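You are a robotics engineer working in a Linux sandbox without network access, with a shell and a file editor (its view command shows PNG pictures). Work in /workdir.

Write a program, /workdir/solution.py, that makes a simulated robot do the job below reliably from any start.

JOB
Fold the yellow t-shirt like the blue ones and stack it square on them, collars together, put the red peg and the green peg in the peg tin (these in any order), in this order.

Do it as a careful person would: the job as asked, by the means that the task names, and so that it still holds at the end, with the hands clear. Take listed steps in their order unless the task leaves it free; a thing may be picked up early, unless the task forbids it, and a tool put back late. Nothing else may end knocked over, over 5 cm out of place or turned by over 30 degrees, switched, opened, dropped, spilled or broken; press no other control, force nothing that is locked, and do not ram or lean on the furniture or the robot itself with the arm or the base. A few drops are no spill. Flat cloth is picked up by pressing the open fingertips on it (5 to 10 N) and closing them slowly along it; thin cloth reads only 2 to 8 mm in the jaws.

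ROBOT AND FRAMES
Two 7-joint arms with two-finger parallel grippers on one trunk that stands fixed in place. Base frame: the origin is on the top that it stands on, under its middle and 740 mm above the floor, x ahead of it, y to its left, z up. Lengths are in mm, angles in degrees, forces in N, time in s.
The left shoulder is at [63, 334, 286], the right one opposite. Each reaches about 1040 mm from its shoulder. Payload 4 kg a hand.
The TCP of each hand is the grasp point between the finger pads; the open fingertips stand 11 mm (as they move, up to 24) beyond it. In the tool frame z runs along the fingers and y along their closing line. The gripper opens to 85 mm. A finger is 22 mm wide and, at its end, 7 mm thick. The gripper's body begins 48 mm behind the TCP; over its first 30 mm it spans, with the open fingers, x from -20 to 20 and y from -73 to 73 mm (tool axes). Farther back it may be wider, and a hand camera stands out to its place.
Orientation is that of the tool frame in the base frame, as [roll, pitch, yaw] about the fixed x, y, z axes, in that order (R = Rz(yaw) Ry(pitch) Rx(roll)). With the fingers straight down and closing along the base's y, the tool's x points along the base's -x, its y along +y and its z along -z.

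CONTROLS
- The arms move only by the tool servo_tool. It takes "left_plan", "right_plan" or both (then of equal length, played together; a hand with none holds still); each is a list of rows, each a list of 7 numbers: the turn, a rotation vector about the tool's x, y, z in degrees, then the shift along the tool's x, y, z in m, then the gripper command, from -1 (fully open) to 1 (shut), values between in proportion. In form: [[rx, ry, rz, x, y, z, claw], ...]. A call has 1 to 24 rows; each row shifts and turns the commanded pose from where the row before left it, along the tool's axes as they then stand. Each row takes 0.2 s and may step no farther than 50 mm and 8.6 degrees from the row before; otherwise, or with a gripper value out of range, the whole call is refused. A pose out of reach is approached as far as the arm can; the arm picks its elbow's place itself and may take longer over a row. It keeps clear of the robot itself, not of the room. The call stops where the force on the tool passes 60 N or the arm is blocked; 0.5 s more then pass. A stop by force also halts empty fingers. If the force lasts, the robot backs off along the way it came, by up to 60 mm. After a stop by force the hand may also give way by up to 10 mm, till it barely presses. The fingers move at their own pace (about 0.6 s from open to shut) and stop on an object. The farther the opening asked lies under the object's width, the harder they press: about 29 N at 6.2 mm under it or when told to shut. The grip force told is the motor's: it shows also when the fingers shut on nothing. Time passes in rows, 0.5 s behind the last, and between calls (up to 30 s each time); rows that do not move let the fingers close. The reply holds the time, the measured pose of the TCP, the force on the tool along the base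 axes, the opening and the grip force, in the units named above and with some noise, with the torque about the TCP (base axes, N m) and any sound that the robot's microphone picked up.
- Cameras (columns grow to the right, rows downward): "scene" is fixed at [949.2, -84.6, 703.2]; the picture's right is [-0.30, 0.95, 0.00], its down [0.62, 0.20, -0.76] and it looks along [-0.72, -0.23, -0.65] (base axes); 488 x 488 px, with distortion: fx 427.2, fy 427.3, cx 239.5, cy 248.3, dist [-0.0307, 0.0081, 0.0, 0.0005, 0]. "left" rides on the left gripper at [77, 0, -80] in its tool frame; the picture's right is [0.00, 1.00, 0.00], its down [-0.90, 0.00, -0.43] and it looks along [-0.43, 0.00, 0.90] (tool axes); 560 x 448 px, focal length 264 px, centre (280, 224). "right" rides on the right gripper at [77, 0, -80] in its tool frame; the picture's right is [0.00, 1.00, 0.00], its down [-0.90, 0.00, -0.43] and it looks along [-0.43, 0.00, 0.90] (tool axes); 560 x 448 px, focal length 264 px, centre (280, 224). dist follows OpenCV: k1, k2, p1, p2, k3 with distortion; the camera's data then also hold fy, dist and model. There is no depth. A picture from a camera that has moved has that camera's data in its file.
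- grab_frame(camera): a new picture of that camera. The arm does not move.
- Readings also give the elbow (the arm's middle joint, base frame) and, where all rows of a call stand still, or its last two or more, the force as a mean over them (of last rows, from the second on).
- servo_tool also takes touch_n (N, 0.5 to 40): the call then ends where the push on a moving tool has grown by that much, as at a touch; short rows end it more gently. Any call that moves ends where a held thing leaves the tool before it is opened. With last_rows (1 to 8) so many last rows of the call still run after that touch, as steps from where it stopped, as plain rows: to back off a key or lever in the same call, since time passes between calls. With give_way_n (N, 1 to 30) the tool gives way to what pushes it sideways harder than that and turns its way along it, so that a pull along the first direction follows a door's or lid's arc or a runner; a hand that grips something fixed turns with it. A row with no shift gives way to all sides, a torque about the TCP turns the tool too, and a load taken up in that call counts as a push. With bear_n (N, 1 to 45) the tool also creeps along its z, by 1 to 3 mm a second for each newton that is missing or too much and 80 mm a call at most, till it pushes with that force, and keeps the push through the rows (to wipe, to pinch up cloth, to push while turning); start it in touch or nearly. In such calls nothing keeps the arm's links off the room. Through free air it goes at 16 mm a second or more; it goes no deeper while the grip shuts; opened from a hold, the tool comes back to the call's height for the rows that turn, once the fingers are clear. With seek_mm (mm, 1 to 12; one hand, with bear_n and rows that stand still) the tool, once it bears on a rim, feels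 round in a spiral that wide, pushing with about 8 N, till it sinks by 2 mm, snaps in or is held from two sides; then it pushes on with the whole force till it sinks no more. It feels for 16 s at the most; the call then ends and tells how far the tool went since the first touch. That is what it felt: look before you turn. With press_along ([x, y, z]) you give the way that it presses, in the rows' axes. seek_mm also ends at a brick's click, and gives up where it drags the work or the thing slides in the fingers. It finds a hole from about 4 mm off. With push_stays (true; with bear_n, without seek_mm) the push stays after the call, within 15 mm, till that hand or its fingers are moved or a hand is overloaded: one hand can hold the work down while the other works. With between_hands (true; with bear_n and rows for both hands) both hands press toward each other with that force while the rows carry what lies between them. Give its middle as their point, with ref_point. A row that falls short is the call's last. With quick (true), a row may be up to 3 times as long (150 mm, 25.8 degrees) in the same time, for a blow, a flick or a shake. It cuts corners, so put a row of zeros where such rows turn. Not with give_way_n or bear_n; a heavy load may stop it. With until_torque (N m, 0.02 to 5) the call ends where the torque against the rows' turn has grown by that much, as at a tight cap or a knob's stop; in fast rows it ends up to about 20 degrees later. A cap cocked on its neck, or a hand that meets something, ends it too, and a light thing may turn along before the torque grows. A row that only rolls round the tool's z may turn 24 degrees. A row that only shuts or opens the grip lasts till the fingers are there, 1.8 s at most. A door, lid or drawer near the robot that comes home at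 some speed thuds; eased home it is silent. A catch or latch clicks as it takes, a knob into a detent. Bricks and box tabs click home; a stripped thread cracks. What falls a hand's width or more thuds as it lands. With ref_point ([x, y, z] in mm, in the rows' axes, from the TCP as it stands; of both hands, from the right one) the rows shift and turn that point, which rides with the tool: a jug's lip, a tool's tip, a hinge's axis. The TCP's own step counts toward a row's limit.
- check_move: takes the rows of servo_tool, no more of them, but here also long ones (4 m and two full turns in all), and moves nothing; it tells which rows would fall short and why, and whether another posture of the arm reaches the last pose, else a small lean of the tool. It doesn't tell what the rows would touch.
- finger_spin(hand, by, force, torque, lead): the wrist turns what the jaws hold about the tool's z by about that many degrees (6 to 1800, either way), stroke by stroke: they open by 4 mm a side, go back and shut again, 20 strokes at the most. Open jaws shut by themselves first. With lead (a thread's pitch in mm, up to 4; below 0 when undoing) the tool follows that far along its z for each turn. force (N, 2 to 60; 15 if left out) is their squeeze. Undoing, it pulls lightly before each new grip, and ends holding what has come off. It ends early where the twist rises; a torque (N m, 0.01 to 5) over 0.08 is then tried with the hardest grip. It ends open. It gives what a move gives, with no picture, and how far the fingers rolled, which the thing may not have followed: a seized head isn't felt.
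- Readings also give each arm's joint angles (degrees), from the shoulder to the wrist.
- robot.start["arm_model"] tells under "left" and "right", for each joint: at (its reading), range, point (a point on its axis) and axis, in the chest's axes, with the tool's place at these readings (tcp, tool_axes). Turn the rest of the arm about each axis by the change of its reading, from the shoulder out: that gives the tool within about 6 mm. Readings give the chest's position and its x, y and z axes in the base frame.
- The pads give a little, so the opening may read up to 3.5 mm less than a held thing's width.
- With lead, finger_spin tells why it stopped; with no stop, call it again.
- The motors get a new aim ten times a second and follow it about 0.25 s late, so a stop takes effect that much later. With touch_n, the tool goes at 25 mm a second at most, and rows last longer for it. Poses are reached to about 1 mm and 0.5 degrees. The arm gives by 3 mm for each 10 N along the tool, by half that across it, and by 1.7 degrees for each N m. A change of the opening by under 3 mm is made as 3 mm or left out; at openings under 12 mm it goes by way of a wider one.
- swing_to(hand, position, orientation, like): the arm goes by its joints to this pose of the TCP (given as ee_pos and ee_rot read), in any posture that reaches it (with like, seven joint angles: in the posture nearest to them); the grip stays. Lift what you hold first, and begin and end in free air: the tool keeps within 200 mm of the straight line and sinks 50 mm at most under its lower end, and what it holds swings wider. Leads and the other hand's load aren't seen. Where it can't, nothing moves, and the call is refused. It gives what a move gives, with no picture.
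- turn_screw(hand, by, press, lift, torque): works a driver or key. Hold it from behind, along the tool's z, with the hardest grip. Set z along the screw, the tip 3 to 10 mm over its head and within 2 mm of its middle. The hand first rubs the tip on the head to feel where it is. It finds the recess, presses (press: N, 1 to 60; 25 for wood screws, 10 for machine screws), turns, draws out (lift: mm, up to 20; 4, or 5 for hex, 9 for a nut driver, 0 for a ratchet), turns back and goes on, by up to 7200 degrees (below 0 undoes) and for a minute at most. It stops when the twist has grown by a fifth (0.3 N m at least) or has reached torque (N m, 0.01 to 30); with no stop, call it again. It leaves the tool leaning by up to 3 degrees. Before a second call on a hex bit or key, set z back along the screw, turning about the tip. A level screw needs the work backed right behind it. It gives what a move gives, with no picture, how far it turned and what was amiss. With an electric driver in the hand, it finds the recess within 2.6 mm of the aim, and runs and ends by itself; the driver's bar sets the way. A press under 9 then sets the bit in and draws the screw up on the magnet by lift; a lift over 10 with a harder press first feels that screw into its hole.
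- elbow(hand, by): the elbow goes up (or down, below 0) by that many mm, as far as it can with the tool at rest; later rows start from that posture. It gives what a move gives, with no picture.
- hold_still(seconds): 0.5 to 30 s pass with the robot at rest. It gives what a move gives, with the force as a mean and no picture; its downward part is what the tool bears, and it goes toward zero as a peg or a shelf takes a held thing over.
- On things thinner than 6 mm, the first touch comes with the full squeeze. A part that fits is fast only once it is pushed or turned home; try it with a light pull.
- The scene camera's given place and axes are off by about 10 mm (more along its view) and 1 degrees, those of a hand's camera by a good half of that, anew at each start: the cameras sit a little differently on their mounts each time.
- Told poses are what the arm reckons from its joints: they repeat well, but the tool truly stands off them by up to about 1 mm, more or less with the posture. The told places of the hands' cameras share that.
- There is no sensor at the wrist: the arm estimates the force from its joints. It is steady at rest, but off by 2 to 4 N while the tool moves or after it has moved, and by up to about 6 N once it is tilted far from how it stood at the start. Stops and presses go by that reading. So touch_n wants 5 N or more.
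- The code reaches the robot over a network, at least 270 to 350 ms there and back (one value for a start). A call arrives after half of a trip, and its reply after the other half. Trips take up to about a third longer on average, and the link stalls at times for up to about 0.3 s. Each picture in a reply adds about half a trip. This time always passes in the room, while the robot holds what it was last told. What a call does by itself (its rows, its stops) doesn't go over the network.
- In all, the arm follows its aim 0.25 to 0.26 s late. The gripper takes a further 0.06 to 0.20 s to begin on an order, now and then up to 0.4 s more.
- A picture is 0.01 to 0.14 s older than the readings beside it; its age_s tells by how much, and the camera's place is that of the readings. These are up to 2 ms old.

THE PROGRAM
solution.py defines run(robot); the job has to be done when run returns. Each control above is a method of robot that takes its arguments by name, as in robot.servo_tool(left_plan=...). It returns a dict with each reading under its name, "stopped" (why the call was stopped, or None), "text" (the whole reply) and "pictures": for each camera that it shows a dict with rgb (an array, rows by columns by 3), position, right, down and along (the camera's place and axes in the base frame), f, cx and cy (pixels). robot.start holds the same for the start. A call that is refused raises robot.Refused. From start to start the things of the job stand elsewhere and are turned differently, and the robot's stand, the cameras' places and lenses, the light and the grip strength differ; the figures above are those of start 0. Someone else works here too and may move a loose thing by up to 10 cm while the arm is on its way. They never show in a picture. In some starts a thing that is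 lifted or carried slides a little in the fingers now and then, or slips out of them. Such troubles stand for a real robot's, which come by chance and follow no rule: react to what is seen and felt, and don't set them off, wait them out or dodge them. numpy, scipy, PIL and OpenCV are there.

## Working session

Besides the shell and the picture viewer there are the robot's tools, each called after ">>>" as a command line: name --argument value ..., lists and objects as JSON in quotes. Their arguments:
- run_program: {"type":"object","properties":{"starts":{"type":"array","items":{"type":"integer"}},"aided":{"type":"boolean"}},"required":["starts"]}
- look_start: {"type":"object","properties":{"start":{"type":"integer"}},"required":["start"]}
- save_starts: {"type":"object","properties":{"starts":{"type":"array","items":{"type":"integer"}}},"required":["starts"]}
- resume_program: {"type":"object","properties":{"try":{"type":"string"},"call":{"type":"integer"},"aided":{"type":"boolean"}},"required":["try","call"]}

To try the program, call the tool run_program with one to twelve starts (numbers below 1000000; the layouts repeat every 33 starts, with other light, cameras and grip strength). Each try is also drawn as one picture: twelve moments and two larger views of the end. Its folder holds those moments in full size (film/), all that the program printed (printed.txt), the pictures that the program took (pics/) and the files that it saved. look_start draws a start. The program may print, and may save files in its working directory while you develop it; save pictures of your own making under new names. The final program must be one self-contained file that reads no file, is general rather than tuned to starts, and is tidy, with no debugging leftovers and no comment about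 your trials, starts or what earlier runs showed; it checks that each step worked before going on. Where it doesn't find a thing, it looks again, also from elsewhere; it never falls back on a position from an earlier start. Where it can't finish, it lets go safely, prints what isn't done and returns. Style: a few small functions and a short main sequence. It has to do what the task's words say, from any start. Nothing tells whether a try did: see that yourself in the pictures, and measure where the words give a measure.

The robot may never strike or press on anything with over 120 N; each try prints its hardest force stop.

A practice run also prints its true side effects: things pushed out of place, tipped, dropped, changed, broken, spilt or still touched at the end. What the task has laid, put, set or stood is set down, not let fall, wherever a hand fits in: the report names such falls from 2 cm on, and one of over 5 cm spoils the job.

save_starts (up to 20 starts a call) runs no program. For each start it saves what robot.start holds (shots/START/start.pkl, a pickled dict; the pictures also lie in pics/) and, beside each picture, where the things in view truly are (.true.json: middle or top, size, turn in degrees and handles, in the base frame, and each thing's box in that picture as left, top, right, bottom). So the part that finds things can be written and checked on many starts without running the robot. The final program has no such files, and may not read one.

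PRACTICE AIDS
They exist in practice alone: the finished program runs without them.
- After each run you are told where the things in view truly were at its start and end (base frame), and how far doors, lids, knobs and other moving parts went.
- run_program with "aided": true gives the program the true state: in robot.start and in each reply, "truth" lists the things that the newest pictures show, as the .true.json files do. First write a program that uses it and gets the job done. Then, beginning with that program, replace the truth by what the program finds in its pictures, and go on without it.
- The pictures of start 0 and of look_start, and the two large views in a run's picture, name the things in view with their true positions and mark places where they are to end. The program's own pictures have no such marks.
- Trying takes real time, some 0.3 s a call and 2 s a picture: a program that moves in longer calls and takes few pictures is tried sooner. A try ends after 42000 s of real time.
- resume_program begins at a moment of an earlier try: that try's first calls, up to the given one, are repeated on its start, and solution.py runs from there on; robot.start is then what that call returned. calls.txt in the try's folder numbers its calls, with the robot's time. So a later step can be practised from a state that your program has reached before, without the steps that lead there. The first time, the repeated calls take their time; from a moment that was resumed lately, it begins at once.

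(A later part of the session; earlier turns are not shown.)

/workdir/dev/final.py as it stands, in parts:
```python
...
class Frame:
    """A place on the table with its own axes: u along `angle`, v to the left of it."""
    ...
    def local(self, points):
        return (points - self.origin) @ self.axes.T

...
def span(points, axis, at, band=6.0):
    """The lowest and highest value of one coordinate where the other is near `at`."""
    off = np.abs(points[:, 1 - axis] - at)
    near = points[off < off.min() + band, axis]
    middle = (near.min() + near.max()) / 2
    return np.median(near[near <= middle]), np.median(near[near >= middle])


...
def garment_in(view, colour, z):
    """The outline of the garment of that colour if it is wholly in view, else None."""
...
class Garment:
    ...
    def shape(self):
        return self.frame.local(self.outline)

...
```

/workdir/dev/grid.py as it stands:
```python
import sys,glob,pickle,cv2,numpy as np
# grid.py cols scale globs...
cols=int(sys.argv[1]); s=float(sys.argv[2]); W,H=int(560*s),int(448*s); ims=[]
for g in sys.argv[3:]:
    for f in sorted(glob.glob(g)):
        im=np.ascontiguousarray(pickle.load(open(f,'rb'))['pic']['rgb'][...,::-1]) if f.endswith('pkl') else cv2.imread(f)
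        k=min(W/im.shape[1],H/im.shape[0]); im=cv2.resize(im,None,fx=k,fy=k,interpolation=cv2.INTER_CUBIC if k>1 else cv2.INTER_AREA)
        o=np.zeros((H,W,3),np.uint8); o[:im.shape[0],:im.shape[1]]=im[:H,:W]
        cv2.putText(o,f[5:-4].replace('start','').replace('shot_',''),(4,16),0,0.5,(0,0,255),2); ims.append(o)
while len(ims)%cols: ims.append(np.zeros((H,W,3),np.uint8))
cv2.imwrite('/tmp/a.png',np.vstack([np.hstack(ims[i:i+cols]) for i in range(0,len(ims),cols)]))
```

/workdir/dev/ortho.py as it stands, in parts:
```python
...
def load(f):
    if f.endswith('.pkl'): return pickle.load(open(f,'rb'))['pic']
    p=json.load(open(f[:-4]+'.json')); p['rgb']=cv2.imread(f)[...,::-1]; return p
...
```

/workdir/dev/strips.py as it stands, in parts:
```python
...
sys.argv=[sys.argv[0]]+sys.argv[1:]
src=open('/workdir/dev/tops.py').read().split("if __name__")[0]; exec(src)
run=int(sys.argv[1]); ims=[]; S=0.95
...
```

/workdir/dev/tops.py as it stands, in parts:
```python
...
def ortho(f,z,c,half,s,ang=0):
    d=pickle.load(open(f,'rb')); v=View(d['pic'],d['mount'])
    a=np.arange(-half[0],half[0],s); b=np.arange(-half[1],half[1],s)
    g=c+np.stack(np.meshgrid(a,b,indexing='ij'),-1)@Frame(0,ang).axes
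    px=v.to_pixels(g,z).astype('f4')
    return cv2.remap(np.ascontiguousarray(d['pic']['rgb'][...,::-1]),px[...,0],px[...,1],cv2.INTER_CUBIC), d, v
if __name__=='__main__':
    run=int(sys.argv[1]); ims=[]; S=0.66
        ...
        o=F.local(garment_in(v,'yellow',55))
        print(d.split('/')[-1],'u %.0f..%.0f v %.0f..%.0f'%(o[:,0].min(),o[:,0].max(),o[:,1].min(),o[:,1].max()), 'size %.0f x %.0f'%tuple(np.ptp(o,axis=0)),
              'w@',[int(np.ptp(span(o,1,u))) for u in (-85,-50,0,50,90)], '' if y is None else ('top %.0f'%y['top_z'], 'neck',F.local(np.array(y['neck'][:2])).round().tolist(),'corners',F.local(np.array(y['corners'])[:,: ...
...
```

>>> run_program --starts '[0,1,4,5,9,12,13,15,16,17,18,19]' --aided true

```text
start 0: the program ran to its end; ended at 195 s after 77 calls; force stops 0; side effects: none; picture: runs/014_start0/film.png
truly, at the start (base frame, mm): yellow t-shirt middle [289.0, -125.0, 2.0], its own corners (two of the hem, then the upper outer ends) [[532.0, -275.0, 2.0], [508.0, 57.0, 2.0], [157.0, 118.0, 3.0], [192.0, -385.0, 3.0]], the middle of its top edge [86.0, -140.0, 2.0], 100% lying open; red peg middle [462.0, -472.0, 8.0], turned 28.0 degrees; peg tin top [330.0, -475.0, 4.0], turned 90.0 degrees; green peg middle [480.0, -378.0, 8.0], turned -173.0 degrees; peg tin middle [330.0, -475.0, 20.0], turned 90.0 degrees
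truly, at the end (base frame, mm): yellow t-shirt middle [378.0, 228.0, 54.0], its own corners (two of the hem, then the upper outer ends) [[285.0, 200.0, 48.0], [284.0, 254.0, 55.0], [330.0, 219.0, 47.0], [333.0, 274.0, 58.0]], the middle of its top edge [269.0, 207.0, 43.0], 28% lying open; red peg middle [462.0, -472.0, 8.0], turned 28.0 degrees; peg tin top [330.0, -475.0, 4.0], turned 90.0 degrees; green peg middle [480.0, -378.0, 8.0], turned -173.0 degrees; folded blue t-shirt middle [370.0, 232.0, 31.0], turned 92.0 degrees; folded blue t-shirt middle [372.0, 228.0, 10.0], turned 89.0 degrees; dark tray middle [345.0, 500.0, 13.0], turned 90.0 degrees

start 1: the program ran to its end; ended at 254 s after 94 calls; force stops 0; side effects: none; picture: runs/014_start1/film.png
truly, at the start (base frame, mm): yellow t-shirt middle [289.0, -125.0, 2.0], its own corners (two of the hem, then the upper outer ends) [[532.0, -275.0, 2.0], [508.0, 57.0, 2.0], [157.0, 118.0, 3.0], [192.0, -385.0, 3.0]], the middle of its top edge [86.0, -140.0, 2.0], 100% lying open; red peg middle [390.0, -378.0, 8.0], turned 159.0 degrees; peg tin top [330.0, -475.0, 4.0], turned 90.0 degrees; green peg middle [480.0, -509.0, 8.0], turned -26.0 degrees; peg tin middle [330.0, -475.0, 20.0], turned 90.0 degrees; folded blue t-shirt middle [359.0, 251.0, 31.0], turned 102.0 degrees
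truly, at the end (base frame, mm): yellow t-shirt middle [371.0, 250.0, 54.0], its own corners (two of the hem, then the upper outer ends) [[264.0, 199.0, 52.0], [261.0, 249.0, 53.0], [316.0, 225.0, 47.0], [309.0, 263.0, 58.0]], the middle of its top edge [273.0, 228.0, 52.0], 27% lying open; red peg middle [390.0, -378.0, 8.0], turned 159.0 degrees; peg tin top [330.0, -475.0, 4.0], turned 90.0 degrees; green peg middle [480.0, -509.0, 8.0], turned -26.0 degrees; folded blue t-shirt middle [359.0, 251.0, 31.0], turned 101.0 degrees; folded blue t-shirt middle [359.0, 242.0, 10.0], turned 99.0 degrees; dark tray middle [345.0, 500.0, 13.0], turned 90.0 degrees

start 4: the program ran to its end; ended at 212 s after 78 calls; force stops 0; side effects: none; picture: runs/014_start4/film.png
truly, at the start (base frame, mm): yellow t-shirt middle [289.0, -125.0, 2.0], its own corners (two of the hem, then the upper outer ends) [[532.0, -275.0, 2.0], [508.0, 57.0, 2.0], [157.0, 118.0, 3.0], [192.0, -385.0, 3.0]], the middle of its top edge [86.0, -140.0, 2.0], 100% lying open; red peg middle [434.0, -402.0, 8.0], turned 89.0 degrees; peg tin top [330.0, -475.0, 4.0], turned 90.0 degrees; green peg middle [528.0, -463.0, 8.0], turned 56.0 degrees; peg tin middle [330.0, -475.0, 20.0], turned 90.0 degrees; folded blue t-shirt middle [381.0, 244.0, 31.0], turned 75.0 degrees; folded blue t-shirt middle [382.0, 241.0, 10.0], turned 72.0 degrees
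truly, at the end (base frame, mm): yellow t-shirt middle [383.0, 237.0, 54.0], its own corners (two of the hem, then the upper outer ends) [[272.0, 214.0, 51.0], [294.0, 277.0, 47.0], [324.0, 230.0, 46.0], [361.0, 305.0, 57.0]], the middle of its top edge [278.0, 260.0, 43.0], 27% lying open; red peg middle [434.0, -402.0, 8.0], turned 89.0 degrees; peg tin top [330.0, -475.0, 4.0], turned 90.0 degrees; green peg middle [528.0, -463.0, 8.0], turned 56.0 degrees; folded blue t-shirt middle [381.0, 244.0, 31.0], turned 75.0 degrees; folded blue t-shirt middle [382.0, 241.0, 10.0], turned 72.0 degrees; dark tray middle [345.0, 500.0, 13.0], turned 90.0 degrees

start 5: the program ran to its end; ended at 195 s after 77 calls; force stops 0; side effects: none; picture: runs/014_start5/film.png
truly, at the start (base frame, mm): yellow t-shirt middle [301.0, -146.0, 2.0], its own corners (two of the hem, then the upper outer ends) [[547.0, -290.0, 2.0], [516.0, 42.0, 2.0], [163.0, 95.0, 3.0], [211.0, -408.0, 3.0]], the middle of its top edge [99.0, -165.0, 2.0], 100% lying open; red peg middle [457.0, -383.0, 8.0], turned 108.0 degrees; peg tin top [330.0, -475.0, 4.0], turned 90.0 degrees; green peg middle [514.0, -483.0, 8.0], turned -97.0 degrees; peg tin middle [330.0, -475.0, 20.0], turned 90.0 degrees; folded blue t-shirt middle [262.0, 252.0, 31.0], turned 87.0 degrees; folded blue t-shirt middle [264.0, 251.0, 10.0], turned 85.0 degrees
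truly, at the end (base frame, mm): yellow t-shirt middle [269.0, 247.0, 54.0], its own corners (two of the hem, then the upper outer ends) [[164.0, 231.0, 46.0], [174.0, 296.0, 48.0], [208.0, 262.0, 56.0], [232.0, 300.0, 65.0]], the middle of its top edge [158.0, 230.0, 47.0], 28% lying open; red peg middle [457.0, -383.0, 8.0], turned 108.0 degrees; peg tin top [330.0, -475.0, 4.0], turned 90.0 degrees; green peg middle [514.0, -483.0, 8.0], turned -97.0 degrees; folded blue t-shirt middle [262.0, 252.0, 31.0], turned 87.0 degrees; folded blue t-shirt middle [264.0, 251.0, 10.0], turned 85.0 degrees; dark tray middle [345.0, 500.0, 13.0], turned 90.0 degrees

start 9: the program ran to its end; ended at 328 s after 134 calls; force stops 0; side effects: none; picture: runs/014_start9/film.png
truly, at the start (base frame, mm): yellow t-shirt middle [289.0, -125.0, 2.0], its own corners (two of the hem, then the upper outer ends) [[532.0, -275.0, 2.0], [508.0, 57.0, 2.0], [157.0, 118.0, 3.0], [192.0, -385.0, 3.0]], the middle of its top edge [86.0, -140.0, 2.0], 100% lying open; red peg middle [446.0, -514.0, 8.0], turned -62.0 degrees; peg tin top [330.0, -475.0, 4.0], turned 90.0 degrees; green peg middle [435.0, -340.0, 8.0], turned -164.0 degrees; peg tin middle [330.0, -475.0, 20.0], turned 90.0 degrees
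truly, at the end (base frame, mm): yellow t-shirt middle [334.0, -70.0, 12.0], its own corners (two of the hem, then the upper outer ends) [[226.0, -98.0, 12.0], [232.0, -46.0, 9.0], [283.0, -75.0, 5.0], [286.0, -28.0, 14.0]], the middle of its top edge [226.0, -83.0, 12.0], 26% lying open; red peg middle [446.0, -514.0, 8.0], turned -62.0 degrees; peg tin top [330.0, -475.0, 4.0], turned 90.0 degrees; green peg middle [435.0, -340.0, 8.0], turned -164.0 degrees; folded blue t-shirt middle [318.0, 257.0, 10.0], turned 94.0 degrees; folded blue t-shirt middle [318.0, 265.0, 31.0], turned 97.0 degrees; peg tin middle [330.0, -475.0, 20.0], turned 90.0 degrees
Traceback (most recent call last):
  File "solution.py", line 825, in run
    shirt, pile = stack_shirt(rig, fold_sides(rig))
                  ~~~~~~~~~~~^^^^^^^^^^^^^^^^^^^^^^
  File "solution.py", line 623, in stack_shirt
    raise Unfinished("the yellow t-shirt does not lie square on the pile")
<run_path>.Unfinished: the yellow t-shirt does not lie square on the pile

start 12: the program ran to its end; ended at 195 s after 77 calls; force stops 0; side effects: none; picture: runs/014_start12/film.png
truly, at the start (base frame, mm): yellow t-shirt middle [289.0, -125.0, 2.0], its own corners (two of the hem, then the upper outer ends) [[532.0, -275.0, 2.0], [508.0, 57.0, 2.0], [157.0, 118.0, 3.0], [192.0, -385.0, 3.0]], the middle of its top edge [86.0, -140.0, 2.0], 100% lying open; red peg middle [490.0, -487.0, 8.0], turned 180.0 degrees; peg tin top [330.0, -475.0, 4.0], turned 90.0 degrees; green peg middle [463.0, -415.0, 8.0], turned -42.0 degrees; peg tin middle [330.0, -475.0, 20.0], turned 90.0 degrees; folded blue t-shirt middle [376.0, 254.0, 31.0], turned 86.0 degrees; folded blue t-shirt middle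 [378.0, 255.0, 10.0], turned 83.0 degrees
truly, at the end (base frame, mm): yellow t-shirt middle [387.0, 255.0, 55.0], its own corners (two of the hem, then the upper outer ends) [[305.0, 249.0, 59.0], [289.0, 314.0, 46.0], [338.0, 246.0, 47.0], [346.0, 311.0, 56.0]], the middle of its top edge [277.0, 248.0, 43.0], 28% lying open; red peg middle [490.0, -487.0, 8.0], turned 180.0 degrees; peg tin top [330.0, -475.0, 4.0], turned 90.0 degrees; green peg middle [463.0, -415.0, 8.0], turned -42.0 degrees; folded blue t-shirt middle [376.0, 254.0, 31.0], turned 86.0 degrees; folded blue t-shirt middle [378.0, 255.0, 10.0], turned 83.0 degrees; dark tray middle [345.0, 500.0, 13.0], turned 90.0 degrees

start 13: the program ran to its end; ended at 194 s after 77 calls; force stops 0; side effects: none; picture: runs/014_start13/film.png
truly, at the start (base frame, mm): yellow t-shirt middle [289.0, -125.0, 2.0], its own corners (two of the hem, then the upper outer ends) [[532.0, -275.0, 2.0], [508.0, 57.0, 2.0], [157.0, 118.0, 3.0], [192.0, -385.0, 3.0]], the middle of its top edge [86.0, -140.0, 2.0], 100% lying open; red peg middle [508.0, -496.0, 8.0], turned -128.0 degrees; peg tin top [330.0, -475.0, 4.0], turned 90.0 degrees; green peg middle [490.0, -300.0, 8.0], turned 175.0 degrees; peg tin middle [330.0, -475.0, 20.0], turned 90.0 degrees; folded blue t-shirt middle [402.0, 252.0, 31.0], turned 97.0 degrees; folded blue t-shirt middle [402.0, 245.0, 10.0], turned 94.0 degrees
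truly, at the end (base frame, mm): yellow t-shirt middle [408.0, 250.0, 53.0], its own corners (two of the hem, then the upper outer ends) [[318.0, 191.0, 51.0], [301.0, 293.0, 47.0], [351.0, 209.0, 48.0], [360.0, 291.0, 55.0]], the middle of its top edge [299.0, 226.0, 45.0], 29% lying open; red peg middle [508.0, -496.0, 8.0], turned -128.0 degrees; peg tin top [330.0, -475.0, 4.0], turned 90.0 degrees; green peg middle [490.0, -300.0, 8.0], turned 175.0 degrees; folded blue t-shirt middle [402.0, 252.0, 31.0], turned 97.0 degrees; folded blue t-shirt middle [402.0, 245.0, 10.0], turned 94.0 degrees; dark tray middle [345.0, 500.0, 13.0], turned 90.0 degrees

start 15: the program ran to its end; ended at 192 s after 77 calls; force stops 0; side effects: none; picture: runs/014_start15/film.png
truly, at the start (base frame, mm): yellow t-shirt middle [289.0, -125.0, 2.0], its own corners (two of the hem, then the upper outer ends) [[532.0, -275.0, 2.0], [508.0, 57.0, 2.0], [157.0, 118.0, 3.0], [192.0, -385.0, 3.0]], the middle of its top edge [86.0, -140.0, 2.0], 100% lying open; red peg middle [468.0, -477.0, 8.0], turned -5.0 degrees; peg tin top [330.0, -475.0, 4.0], turned 90.0 degrees; green peg middle [376.0, -406.0, 8.0], turned 174.0 degrees; peg tin middle [330.0, -475.0, 20.0], turned 90.0 degrees
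truly, at the end (base frame, mm): yellow t-shirt middle [330.0, 236.0, 54.0], its own corners (two of the hem, then the upper outer ends) [[225.0, 219.0, 52.0], [237.0, 304.0, 46.0], [276.0, 247.0, 47.0], [294.0, 294.0, 59.0]], the middle of its top edge [220.0, 241.0, 45.0], 27% lying open; red peg middle [468.0, -477.0, 8.0], turned -5.0 degrees; peg tin top [330.0, -475.0, 4.0], turned 90.0 degrees; green peg middle [376.0, -406.0, 8.0], turned 174.0 degrees; folded blue t-shirt middle [324.0, 240.0, 31.0], turned 82.0 degrees; folded blue t-shirt middle [326.0, 242.0, 10.0], turned 80.0 degrees; dark tray middle [345.0, 500.0, 13.0], turned 90.0 degrees

start 16: the program ran to its end; ended at 199 s after 77 calls; force stops 0; side effects: none; picture: runs/014_start16/film.png
truly, at the start (base frame, mm): yellow t-shirt middle [289.0, -125.0, 2.0], its own corners (two of the hem, then the upper outer ends) [[532.0, -275.0, 2.0], [508.0, 57.0, 2.0], [157.0, 118.0, 3.0], [192.0, -385.0, 3.0]], the middle of its top edge [86.0, -140.0, 2.0], 100% lying open; red peg middle [426.0, -388.0, 8.0], turned 81.0 degrees; peg tin top [330.0, -475.0, 4.0], turned 90.0 degrees; green peg middle [459.0, -497.0, 8.0], turned -18.0 degrees; peg tin middle [330.0, -475.0, 20.0], turned 90.0 degrees; folded blue t-shirt middle [353.0, 247.0, 31.0], turned 96.0 degrees; folded blue t-shirt middle [353.0, 240.0, 10.0], turned 94.0 degrees
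truly, at the end (base frame, mm): yellow t-shirt middle [356.0, 248.0, 53.0], its own corners (two of the hem, then the upper outer ends) [[267.0, 199.0, 49.0], [246.0, 281.0, 47.0], [315.0, 196.0, 54.0], [291.0, 286.0, 56.0]], the middle of its top edge [247.0, 246.0, 44.0], 27% lying open; red peg middle [426.0, -388.0, 8.0], turned 81.0 degrees; peg tin top [330.0, -475.0, 4.0], turned 90.0 degrees; green peg middle [459.0, -497.0, 8.0], turned -18.0 degrees; folded blue t-shirt middle [353.0, 247.0, 31.0], turned 96.0 degrees; folded blue t-shirt middle [353.0, 241.0, 10.0], turned 94.0 degrees; dark tray middle [345.0, 500.0, 13.0], turned 90.0 degrees

start 17: the program ran to its end; ended at 326 s after 133 calls; force stops 0; side effects: none; picture: runs/014_start17/film.png
truly, at the start (base frame, mm): yellow t-shirt middle [289.0, -125.0, 2.0], its own corners (two of the hem, then the upper outer ends) [[532.0, -275.0, 2.0], [508.0, 57.0, 2.0], [157.0, 118.0, 3.0], [192.0, -385.0, 3.0]], the middle of its top edge [86.0, -140.0, 2.0], 100% lying open; red peg middle [474.0, -348.0, 8.0], turned 122.0 degrees; peg tin top [330.0, -475.0, 4.0], turned 90.0 degrees; green peg middle [444.0, -507.0, 8.0], turned 114.0 degrees; peg tin middle [330.0, -475.0, 20.0], turned 90.0 degrees; folded blue t-shirt middle [391.0, 247.0, 31.0], turned 89.0 degrees; folded blue t-shirt middle [393.0, 245.0, 10.0], turned 86.0 degrees
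truly, at the end (base frame, mm): yellow t-shirt middle [318.0, -73.0, 12.0], its own corners (two of the hem, then the upper outer ends) [[216.0, -89.0, 10.0], [209.0, -46.0, 7.0], [269.0, -84.0, 7.0], [256.0, -42.0, 15.0]], the middle of its top edge [209.0, -76.0, 10.0], 27% lying open; red peg middle [474.0, -348.0, 8.0], turned 122.0 degrees; peg tin top [330.0, -475.0, 4.0], turned 90.0 degrees; green peg middle [444.0, -507.0, 8.0], turned 114.0 degrees; folded blue t-shirt middle [393.0, 245.0, 10.0], turned 86.0 degrees; folded blue t-shirt middle [392.0, 247.0, 31.0], turned 89.0 degrees; peg tin middle [330.0, -475.0, 20.0], turned 90.0 degrees
Traceback (most recent call last):
  File "solution.py", line 825, in run
    shirt, pile = stack_shirt(rig, fold_sides(rig))
                  ~~~~~~~~~~~^^^^^^^^^^^^^^^^^^^^^^
  File "solution.py", line 623, in stack_shirt
    raise Unfinished("the yellow t-shirt does not lie square on the pile")
<run_path>.Unfinished: the yellow t-shirt does not lie square on the pile

start 18: the program ran to its end; ended at 200 s after 77 calls; force stops 0; side effects: none; picture: runs/014_start18/film.png
truly, at the start (base frame, mm): yellow t-shirt middle [289.0, -125.0, 2.0], its own corners (two of the hem, then the upper outer ends) [[532.0, -275.0, 2.0], [508.0, 57.0, 2.0], [157.0, 118.0, 3.0], [192.0, -385.0, 3.0]], the middle of its top edge [86.0, -140.0, 2.0], 100% lying open; red peg middle [469.0, -531.0, 8.0], turned 178.0 degrees; peg tin top [330.0, -475.0, 4.0], turned 90.0 degrees; green peg middle [465.0, -406.0, 8.0], turned 168.0 degrees; peg tin middle [330.0, -475.0, 20.0], turned 90.0 degrees; folded blue t-shirt middle [344.0, 235.0, 31.0], turned 93.0 degrees; folded blue t-shirt middle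 [345.0, 230.0, 10.0], turned 90.0 degrees
truly, at the end (base frame, mm): yellow t-shirt middle [351.0, 234.0, 53.0], its own corners (two of the hem, then the upper outer ends) [[251.0, 193.0, 51.0], [246.0, 274.0, 54.0], [298.0, 195.0, 51.0], [305.0, 280.0, 58.0]], the middle of its top edge [243.0, 219.0, 50.0], 27% lying open; red peg middle [469.0, -531.0, 8.0], turned 178.0 degrees; peg tin top [330.0, -475.0, 4.0], turned 90.0 degrees; green peg middle [465.0, -406.0, 8.0], turned 168.0 degrees; folded blue t-shirt middle [344.0, 235.0, 31.0], turned 93.0 degrees; folded blue t-shirt middle [345.0, 230.0, 10.0], turned 90.0 degrees; dark tray middle [345.0, 500.0, 13.0], turned 90.0 degrees

start 19: the program ran to its end; ended at 194 s after 78 calls; force stops 0; side effects: none; picture: runs/014_start19/film.png
truly, at the start (base frame, mm): yellow t-shirt middle [289.0, -125.0, 2.0], its own corners (two of the hem, then the upper outer ends) [[532.0, -275.0, 2.0], [508.0, 57.0, 2.0], [157.0, 118.0, 3.0], [192.0, -385.0, 3.0]], the middle of its top edge [86.0, -140.0, 2.0], 100% lying open; red peg middle [496.0, -500.0, 8.0], turned 100.0 degrees; peg tin top [330.0, -475.0, 4.0], turned 90.0 degrees; green peg middle [446.0, -356.0, 8.0], turned 175.0 degrees; peg tin middle [330.0, -475.0, 20.0], turned 90.0 degrees; folded blue t-shirt middle [366.0, 258.0, 31.0], turned 96.0 degrees; folded blue t-shirt middle [366.0, 251.0, 10.0], turned 93.0 degrees
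truly, at the end (base frame, mm): yellow t-shirt middle [377.0, 255.0, 54.0], its own corners (two of the hem, then the upper outer ends) [[280.0, 218.0, 51.0], [282.0, 280.0, 51.0], [329.0, 252.0, 52.0], [326.0, 298.0, 61.0]], the middle of its top edge [266.0, 225.0, 46.0], 28% lying open; red peg middle [496.0, -500.0, 8.0], turned 100.0 degrees; peg tin top [330.0, -475.0, 4.0], turned 90.0 degrees; green peg middle [446.0, -356.0, 8.0], turned 175.0 degrees; folded blue t-shirt middle [366.0, 258.0, 31.0], turned 96.0 degrees; folded blue t-shirt middle [366.0, 251.0, 10.0], turned 93.0 degrees; dark tray middle [345.0, 500.0, 13.0], turned 90.0 degrees
```

```bash
cd /workdir && sed -i 's/f=d+.\/shot_%02d_right.pkl.%int(ts\[-1\])/f=d+"\/shot_%02d_right.pkl"%int(ts[int(sys.argv[2]) if len(sys.argv)>2 else 0])/' dev/tops.py && python3 dev/tops.py 14 0; python3 - <<'E'
import glob,pickle,re
for d in sorted(glob.glob('/workdir/runs/014_*')):
    print(d[-8:],[ (f[-12:-10],[t['top_z'] for t in pickle.load(open(f,'rb'))['truth'] if 'yellow' in t['name']]) for f in sorted(glob.glob(d+'/shot*'))[12:]])
E
for s in 1 9 17; do echo == $s;  grep -E "folded|lies_square|shirt_lies|pinch|GO|carry" runs/014_start$s/log.txt | cut -c1-150 | sed 's/^[0-9]*\/[0-9]* //' | tr '\n' ';'; echo; done
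```

```text
014_start0 u -115..114 v -104..95 size 230 x 199 w@ [185, 194, 182, 171, 163] ('top 77', 'neck', [-103.0, -21.0], 'corners', [[106, 81], [-102, 80], [-91, -106], [106, -82]])
014_start1 u -115..114 v -94..92 size 229 x 186 w@ [184, 185, 173, 166, 160] ('top 76', 'neck', [-101.0, -9.0], 'corners', [[106, 80], [-103, 81], [-92, -93], [107, -79]])
014_start4 u -118..107 v -101..90 size 225 x 191 w@ [187, 187, 178, 169, 164] ('top 78', 'neck', [-104.0, -11.0], 'corners', [[-101, 87], [-98, -97], [103, -81], [101, 79]])
014_start5 u -115..111 v -106..91 size 227 x 197 w@ [190, 193, 191, 181, 175] ('top 77', 'neck', [-104.0, -27.0], 'corners', [[105, 84], [-103, 72], [-94, -106], [101, -90]])
014_start9 u -118..112 v -103..90 size 229 x 193 w@ [187, 190, 182, 168, 165] ('top 80', 'neck', [-104.0, -15.0], 'corners', [[107, 78], [-106, 75], [-93, -102], [103, -81]])
014_start12 u -113..113 v -93..107 size 226 x 199 w@ [184, 195, 180, 171, 170] ('top 78', 'neck', [-98.0, -12.0], 'corners', [[-76, 110], [-97, -89], [104, -83], [110, 78]])
014_start13 u -120..112 v -106..103 size 232 x 209 w@ [206, 203, 189, 179, 164] ('top 74', 'neck', [-105.0, -13.0], 'corners', [[109, 74], [-97, 97], [-93, -100], [109, -80]])
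014_start15 u -117..108 v -102..94 size 225 x 195 w@ [189, 193, 176, 168, 162] ('top 75', 'neck', [-103.0, -14.0], 'corners', [[-104, 76], [-93, -100], [105, -84], [107, 75]])
014_start16 u -120..109 v -100..104 size 229 x 205 w@ [195, 200, 187, 172, 161] ('top 74', 'neck', [-106.0, 10.0], 'corners', [[104, 77], [-95, 99], [-93, -95], [104, -80]])
014_start17 u -112..111 v -102..89 size 223 x 191 w@ [188, 188, 179, 166, 162] ('top 77', 'neck', [-99.0, -7.0], 'corners', [[108, 76], [-97, 83], [-88, -105], [106, -84]])
014_start18 u -119..112 v -104..104 size 231 x 209 w@ [206, 200, 184, 174, 165] ('top 76', 'neck', [-103.0, -11.0], 'corners', [[104, 71], [-89, 99], [-89, -99], [106, -86]])
014_start19 u -115..118 v -107..95 size 233 x 202 w@ [185, 199, 190, 178, 166] ('top 75', 'neck', [-103.0, -22.0], 'corners', [[104, 84], [-99, 78], [-88, -108], [105, -86]])
4_start0 [('13', [77.0]), ('14', [77.0]), ('15', [77.0]), ('16', [75.0]), ('17', [75.0]), ('18', [75.0])]
4_start1 [('13', [76.0]), ('14', [76.0]), ('15', [37.0]), ('16', [37.0]), ('17', [37.0]), ('18', [79.0]), ('19', [79.0]), ('20', [79.0])]
_start12 [('13', [78.0]), ('14', [78.0]), ('15', [78.0]), ('16', [77.0]), ('17', [77.0]), ('18', [77.0])]
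_start13 [('13', [74.0]), ('14', [74.0]), ('15', [74.0]), ('16', [72.0]), ('17', [72.0]), ('18', [72.0])]
_start15 [('13', [75.0]), ('14', [75.0]), ('15', [75.0]), ('16', [74.0]), ('17', [74.0]), ('18', [74.0])]
_start16 [('13', [74.0]), ('14', [74.0]), ('15', [74.0]), ('16', [74.0]), ('17', [74.0]), ('18', [74.0])]
_start17 [('13', [77.0]), ('14', [77.0]), ('15', [33.0]), ('16', [33.0]), ('17', [33.0]), ('18', [33.0]), ('19', [33.0]), ('20', [33.0]), ('21', [33.0]), ('22', [33.0]), ('23', [33.0]), ('24', [33.0]), ('25', [33.0]), ('26', [33.0]), ('27', [33.0]), ('28', [33.0]), ('29', [33.0]), ('30', [33.0]), ('31', [33.0]), ('32', [33.0])]
_start18 [('13', [76.0]), ('14', [76.0]), ('15', [76.0]), ('16', [75.0]), ('17', [75.0]), ('18', [75.0])]
_start19 [('13', [75.0]), ('14', [75.0]), ('15', [75.0]), ('16', [75.0]), ('17', [75.0]), ('18', [75.0])]
4_start4 [('13', [78.0]), ('14', [78.0]), ('15', [78.0]), ('16', [75.0]), ('17', [75.0]), ('18', [75.0])]
4_start5 [('13', [77.0]), ('14', [77.0]), ('15', [77.0]), ('16', [74.0]), ('17', [74.0]), ('18', [74.0])]
4_start9 [('13', [80.0]), ('14', [80.0]), ('15', [38.0]), ('16', [38.0]), ('17', [38.0]), ('18', [38.0]), ('19', [38.0]), ('20', [38.0]), ('21', [38.0]), ('22', [38.0]), ('23', [38.0]), ('24', [38.0]), ('25', [38.0]), ('26', [38.0]), ('27', [38.0]), ('28', [38.0]), ('29', [38.0]), ('30', [38.0]), ('31', [38.0]), ('32', [38.0])]
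== 1
shirt_lies_along True;pinch True;shirt_lies_along True;pinch True;folded G(F(252.9,228.4,11.9) 221x182);folded G(F(89.2,-79.5,5.4) 443x168);shirt_lies_along True;pinch True;carry_by_fold True;folded G(F(247.7,224.0,14.1) 230x175);lies_square True;shirt_lies_along True;pinch True;carry_by_fold True;folded G(F(253.9,228.5,11.8) 220x182);folded G(F(206.2,-63.5,0.9) 220x187);shirt_lies_along True;pinch True;carry_by_fold True;folded G(F(257.4,222.3,17.4) 186x198);lies_square True;GO False None ['r as the arm can: row 12 (row 12: joint 4 at its end (1 is at the shoulder); short by 13.0 mm and 5.0 degrees)'] {'right': ar;
== 9
shirt_lies_along True;pinch True;shirt_lies_along True;pinch True;folded G(F(208.6,249.2,7.2) 222x184);folded G(F(94.6,-76.3,4.1) 439x169);shirt_lies_along True;pinch True;carry_by_fold True;folded G(F(200.3,241.6,9.9) 232x183);lies_square True;shirt_lies_along True;pinch True;carry_by_fold True;folded G(F(208.9,249.9,7.0) 221x183);folded G(F(207.0,-80.7,4.9) 226x183);shirt_lies_along False;pinch False;carry_by_fold False;folded G(F(209.1,249.8,7.1) 221x183);folded G(F(206.7,-80.6,5.0) 226x183);shirt_lies_along False;pinch False;carry_by_fold False;folded G(F(208.9,250.0,7.0) 221x183);folded G(F(206.6,-81.2,5.0) 226x184);shirt_lies_along False;pinch False;carry_by_fold False;folded G(F(209.3,250.0,7.0) 221x183);folded G(F(206.7,-80.9,5.0) 226x184);shirt_lies_along False;pinch False;carry_by_fold False;folded G(F(208.8,249.9,7.0) 221x183);folded G(F(206.9,-80.6,4.9) 226x183);shirt_lies_along False;pinch False;carry_by_fold False;folded G(F(209.1,249.8,7.1) 221x183);folded G(F(206.3,-81.0,5.1) 226x183);shirt_lies_along False;pinch False;carry_by_fold False;
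== 17
shirt_lies_along True;pinch True;shirt_lies_along True;pinch True;folded G(F(281.6,248.3,-1.0) 221x182);folded G(F(87.9,-80.4,5.2) 440x168);shirt_lies_along True;pinch True;carry_by_fold True;folded G(F(278.8,240.4,1.9) 224x178);lies_square True;shirt_lies_along True;pinch True;carry_by_fold True;folded G(F(282.8,247.7,-1.0) 221x182);folded G(F(192.3,-82.5,6.3) 185x190);shirt_lies_along False;pinch False;carry_by_fold False;folded G(F(282.3,247.5,-0.9) 221x182);folded G(F(192.4,-81.8,6.6) 185x189);shirt_lies_along False;pinch False;carry_by_fold False;folded G(F(282.8,247.6,-1.0) 221x182);folded G(F(192.3,-82.0,6.2) 184x190);shirt_lies_along False;pinch False;carry_by_fold False;folded G(F(282.4,247.9,-1.0) 221x182);folded G(F(192.6,-81.9,6.2) 184x190);shirt_lies_along False;pinch False;carry_by_fold False;folded G(F(282.3,247.8,-1.0) 221x182);folded G(F(192.4,-82.5,6.9) 184x189);shirt_lies_along False;pinch False;carry_by_fold False;folded G(F(282.3,247.8,-1.1) 221x182);folded G(F(193.0,-81.7,5.7) 185x189);shirt_lies_along False;pinch False;carry_by_fold False;
```

View /tmp/a.png

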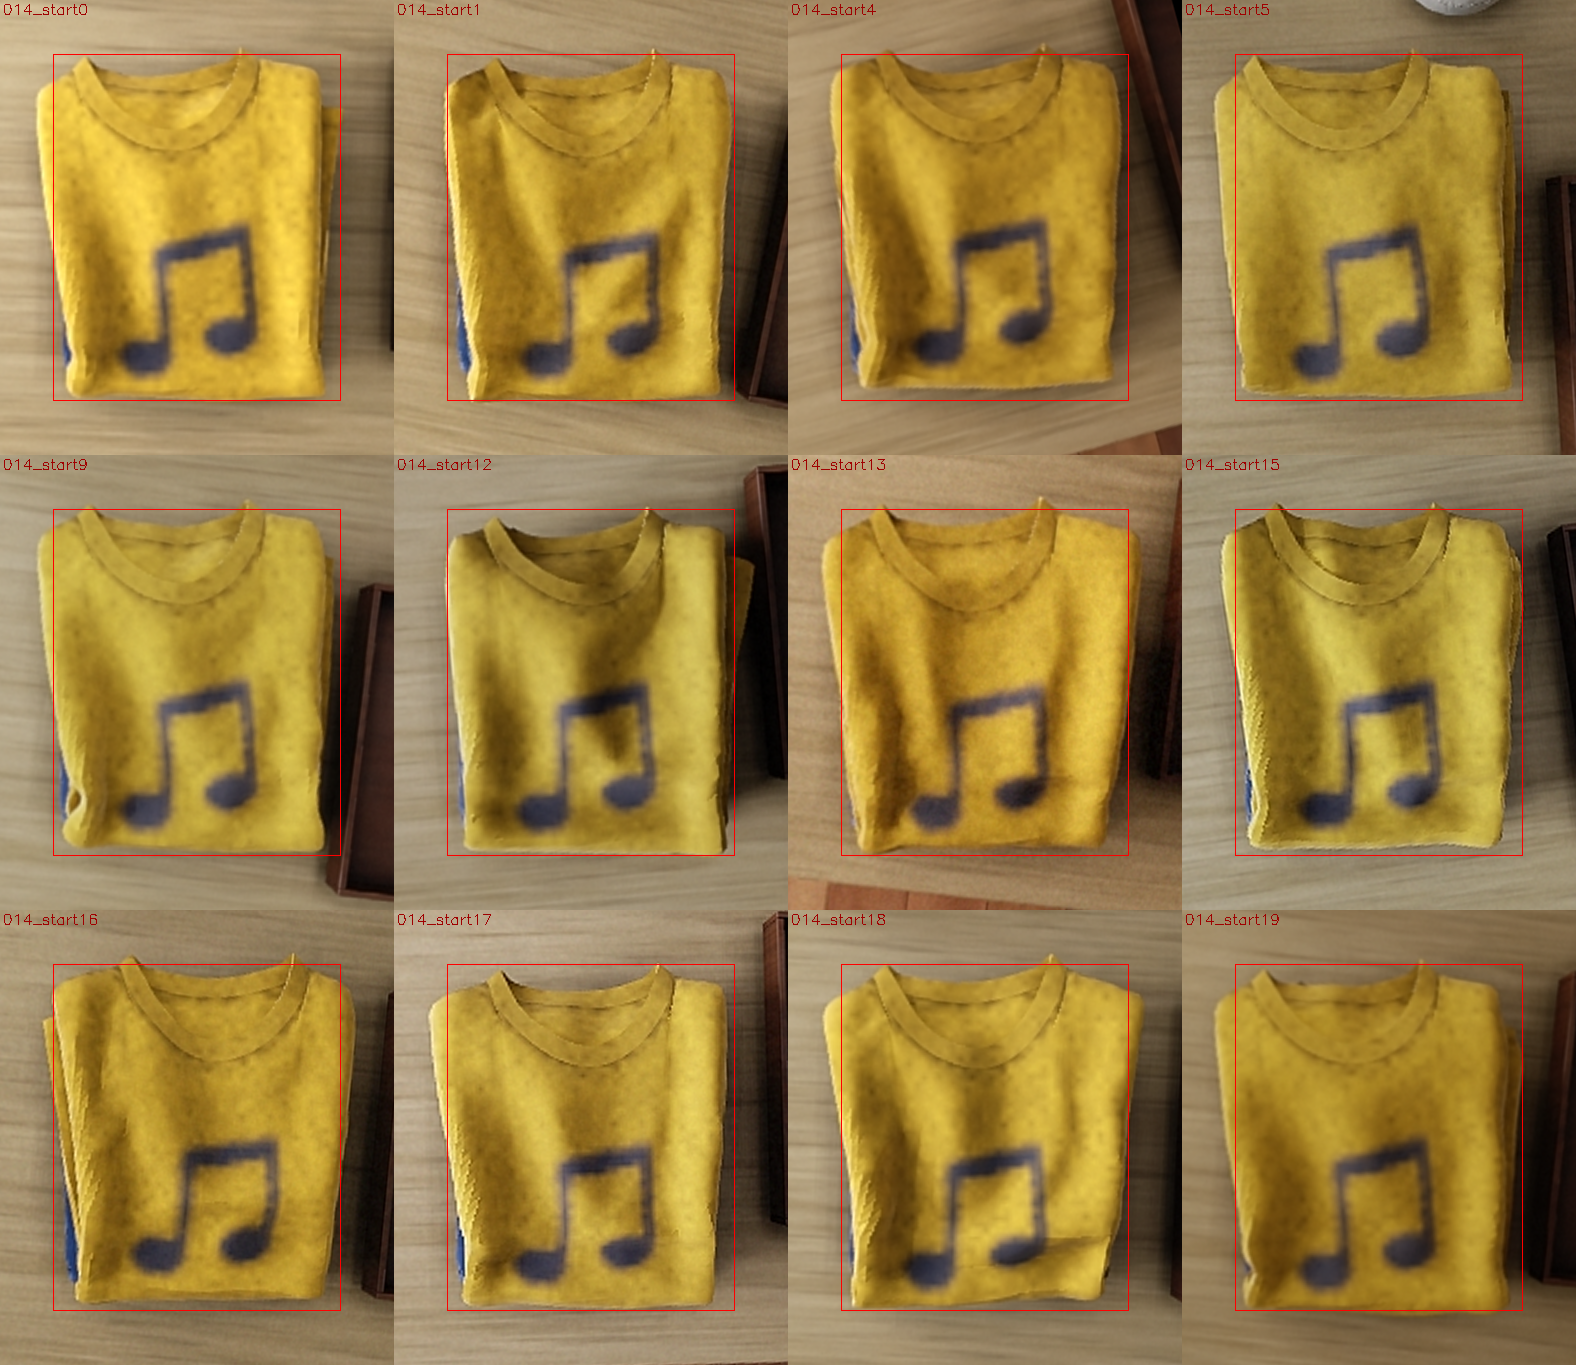

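```bash
cd /workdir && python3 dev/grid.py 4 0.72 runs/014_start9/shot_1[4-7]*.pkl runs/014_start17/shot_1[4-7]*.pkl runs/014_start1/shot_1[6-9]*.pkl; cp /tmp/a.png /tmp/b.png; python3 dev/grid.py 4 0.72 runs/014_start{0,4,13}/shot_1[4578]*.pkl
```

```text
(no output)
```

View /tmp/b.png

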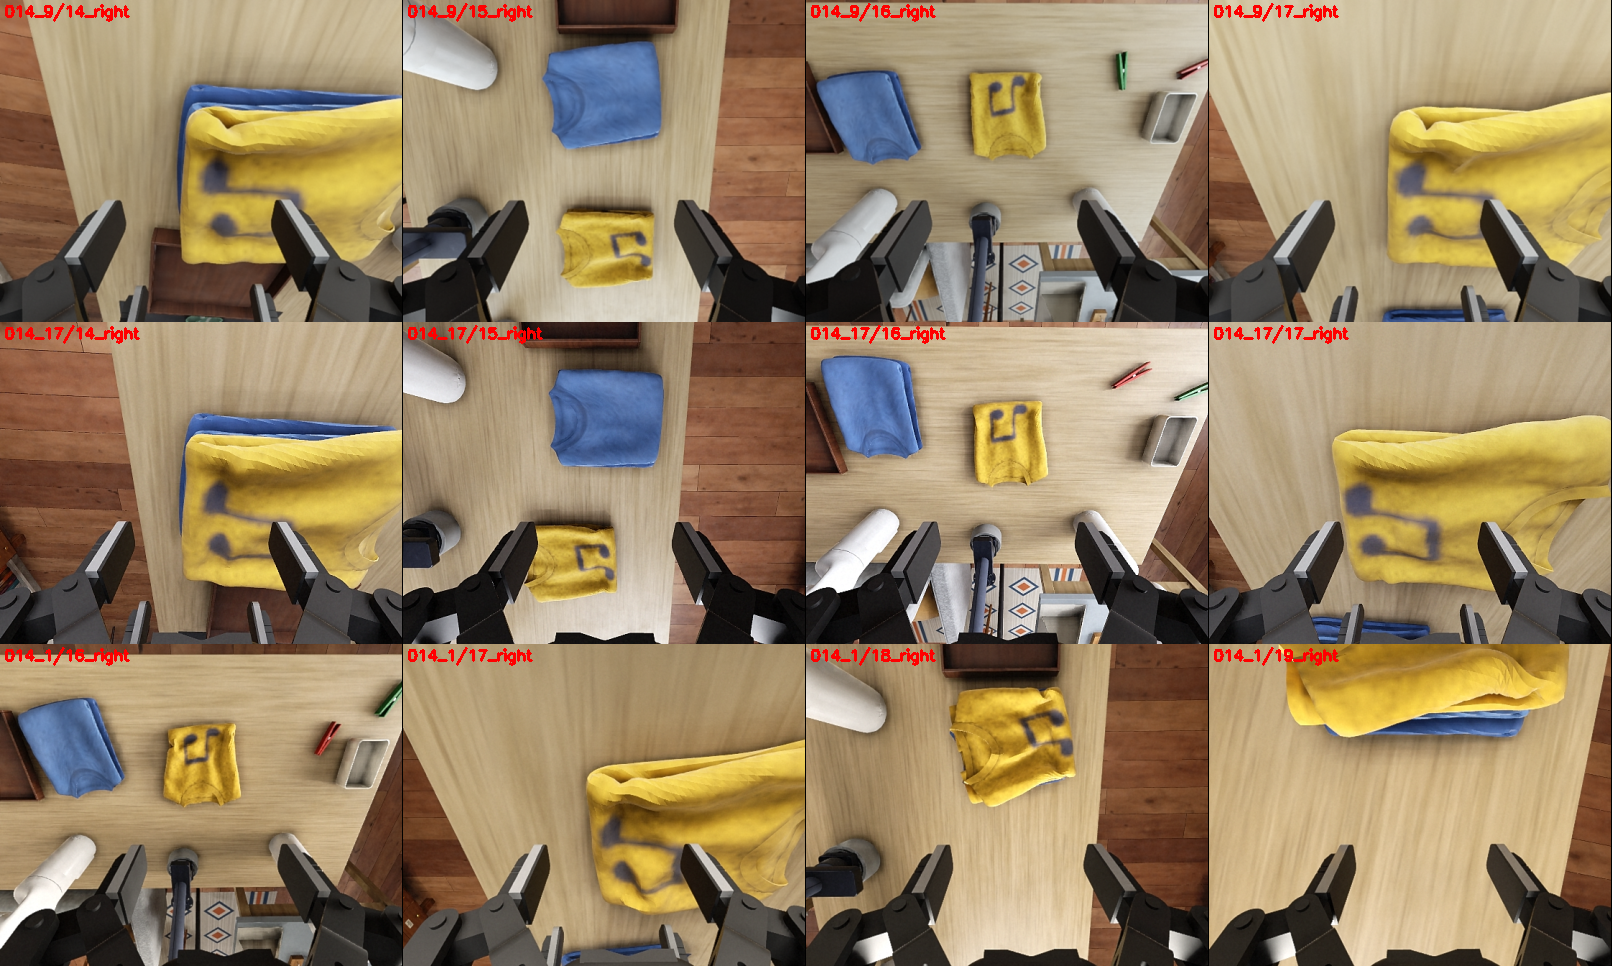

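View /tmp/a.png

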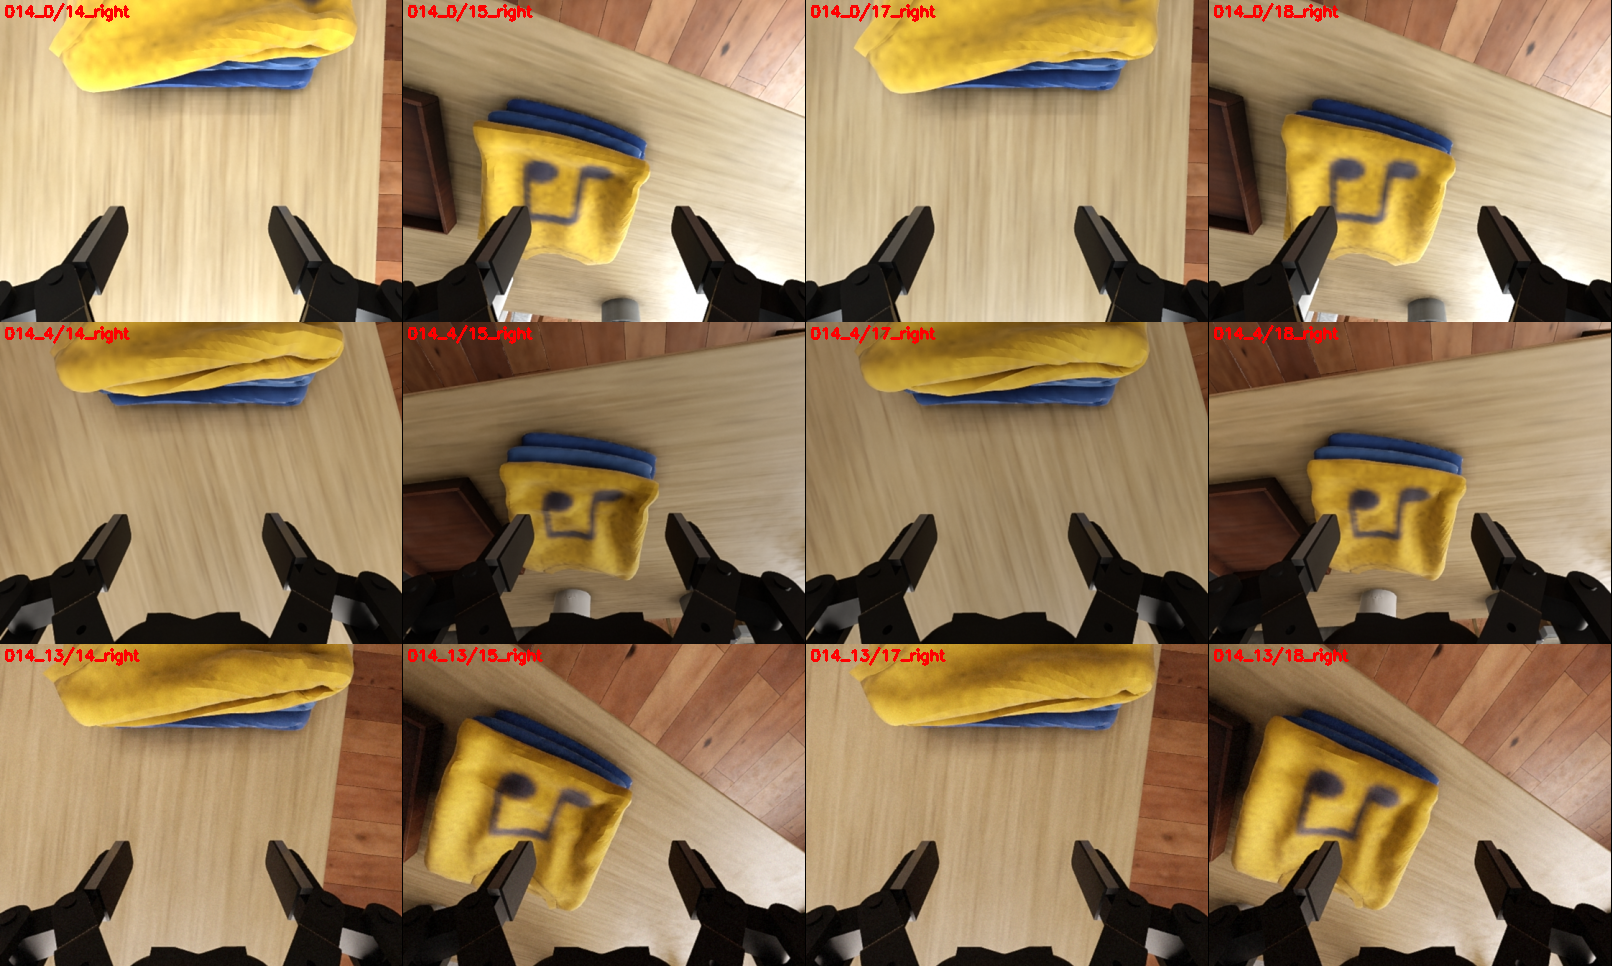

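```bash
cd /workdir && cat > /tmp/p.py <<'E'
src=open('/workdir/dev/tops.py').read().split("if __name__")[0]; exec(src)
ims=[];S=0.66
for s in (0,4,13,16,18,19):
  for n in (13,16):
    f=f'/workdir/runs/014_start{s}/shot_{n}_right.pkl'; D=pickle.load(open(f,'rb'))
    b=max([t for t in D['truth'] if 'blue' in t['name']],key=lambda t:t['centre'][2]); F=Frame(np.array(b['centre'][:2]),b['yaw']-90)
    y=[t for t in D['truth'] if 'yellow' in t['name']][0]
    im,_,v=ortho(f,55,F.origin,(150,130),S,F.angle)
    o=F.local(garment_in(v,'yellow',55))
    print(s,n,'u %.0f..%.0f v %.0f..%.0f'%(o[:,0].min(),o[:,0].max(),o[:,1].min(),o[:,1].max()),[int(np.ptp(span(o,1,u))) for u in (-85,-50,0,50,90)],y['top_z'],F.local(np.array(y['corners'])[:,:2]).round().astype(int).tolist(), [c[2] for c in y['corners']])
    h,w=im.shape[:2]
    cv2.rectangle(im,(int(w/2-94.5/S),int(h/2-114.5/S)),(int(w/2+94.5/S),int(h/2+114.5/S)),(0,0,255),1)
    cv2.putText(im,f'{s} {n}',(2,14),0,0.5,(0,0,160),1); ims.append(im)
cv2.imwrite('/tmp/a.png',np.vstack([np.hstack(ims[i:i+4]) for i in range(0,len(ims),4)]))
E
python3 /tmp/p.py; sed -n '/shot 15/,/shot 16/p' runs/014_start0/log.txt | cut -c1-200
```

```text
0 13 u -115..114 v -104..95 [185, 194, 182, 171, 163] 77.0 [[106, 81], [-102, 80], [-91, -106], [106, -82]] [57.0, 53.0, 44.0, 59.0]
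0 16 u -115..116 v -105..95 [186, 196, 183, 173, 164] 75.0 [[108, 81], [-102, 79], [-89, -107], [107, -83]] [48.0, 55.0, 43.0, 50.0]
4 13 u -118..107 v -101..90 [187, 187, 178, 169, 164] 78.0 [[-101, 87], [-98, -97], [103, -81], [101, 79]] [45.0, 60.0, 67.0, 58.0]
4 16 u -118..109 v -100..90 [187, 187, 178, 169, 166] 75.0 [[-101, 87], [-98, -97], [104, -84], [103, 78]] [45.0, 60.0, 60.0, 51.0]
13 13 u -120..112 v -106..103 [206, 203, 189, 179, 164] 74.0 [[109, 74], [-97, 97], [-93, -100], [109, -80]] [56.0, 58.0, 58.0, 59.0]
13 16 u -120..113 v -106..103 [207, 203, 191, 179, 166] 72.0 [[109, 76], [-97, 97], [-93, -100], [111, -80]] [51.0, 59.0, 57.0, 54.0]
16 13 u -120..109 v -100..104 [195, 200, 187, 172, 161] 74.0 [[104, 77], [-95, 99], [-93, -95], [104, -80]] [63.0, 53.0, 59.0, 65.0]
16 16 u -119..109 v -100..105 [195, 200, 189, 172, 164] 74.0 [[107, 78], [-95, 99], [-93, -95], [105, -80]] [55.0, 53.0, 59.0, 59.0]
18 13 u -119..112 v -104..104 [206, 200, 184, 174, 165] 76.0 [[104, 71], [-89, 99], [-89, -99], [106, -86]] [57.0, 64.0, 57.0, 71.0]
18 16 u -119..113 v -105..104 [206, 201, 186, 176, 167] 75.0 [[106, 72], [-89, 98], [-83, -106], [108, -87]] [49.0, 65.0, 53.0, 60.0]
19 13 u -115..118 v -107..95 [185, 199, 190, 178, 166] 75.0 [[104, 84], [-99, 78], [-88, -108], [105, -86]] [55.0, 50.0, 44.0, 69.0]
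19 16 u -115..119 v -108..94 [185, 200, 191, 179, 171] 75.0 [[104, 85], [-99, 78], [-88, -108], [109, -87]] [49.0, 51.0, 44.0, 62.0]
163/3316 shot 15 right
164/3322 GO False None ['far as the arm can: row 1 (row 1: joint 4 at its end (1 is at the shoulder); short by 21.0 mm and 0.0 degrees)'] {'right': array([ -0.6,  -0.7, -20.8,  -0. ,   0.1,  -0.2])}
172/3519 grip  | l [462.2 300.4  50.   92.3] Fz9.4 w20.4 | r [467.  168.4  50.3 -88. ] Fz9.8 w19.9
186/3644 shot 16 right
```

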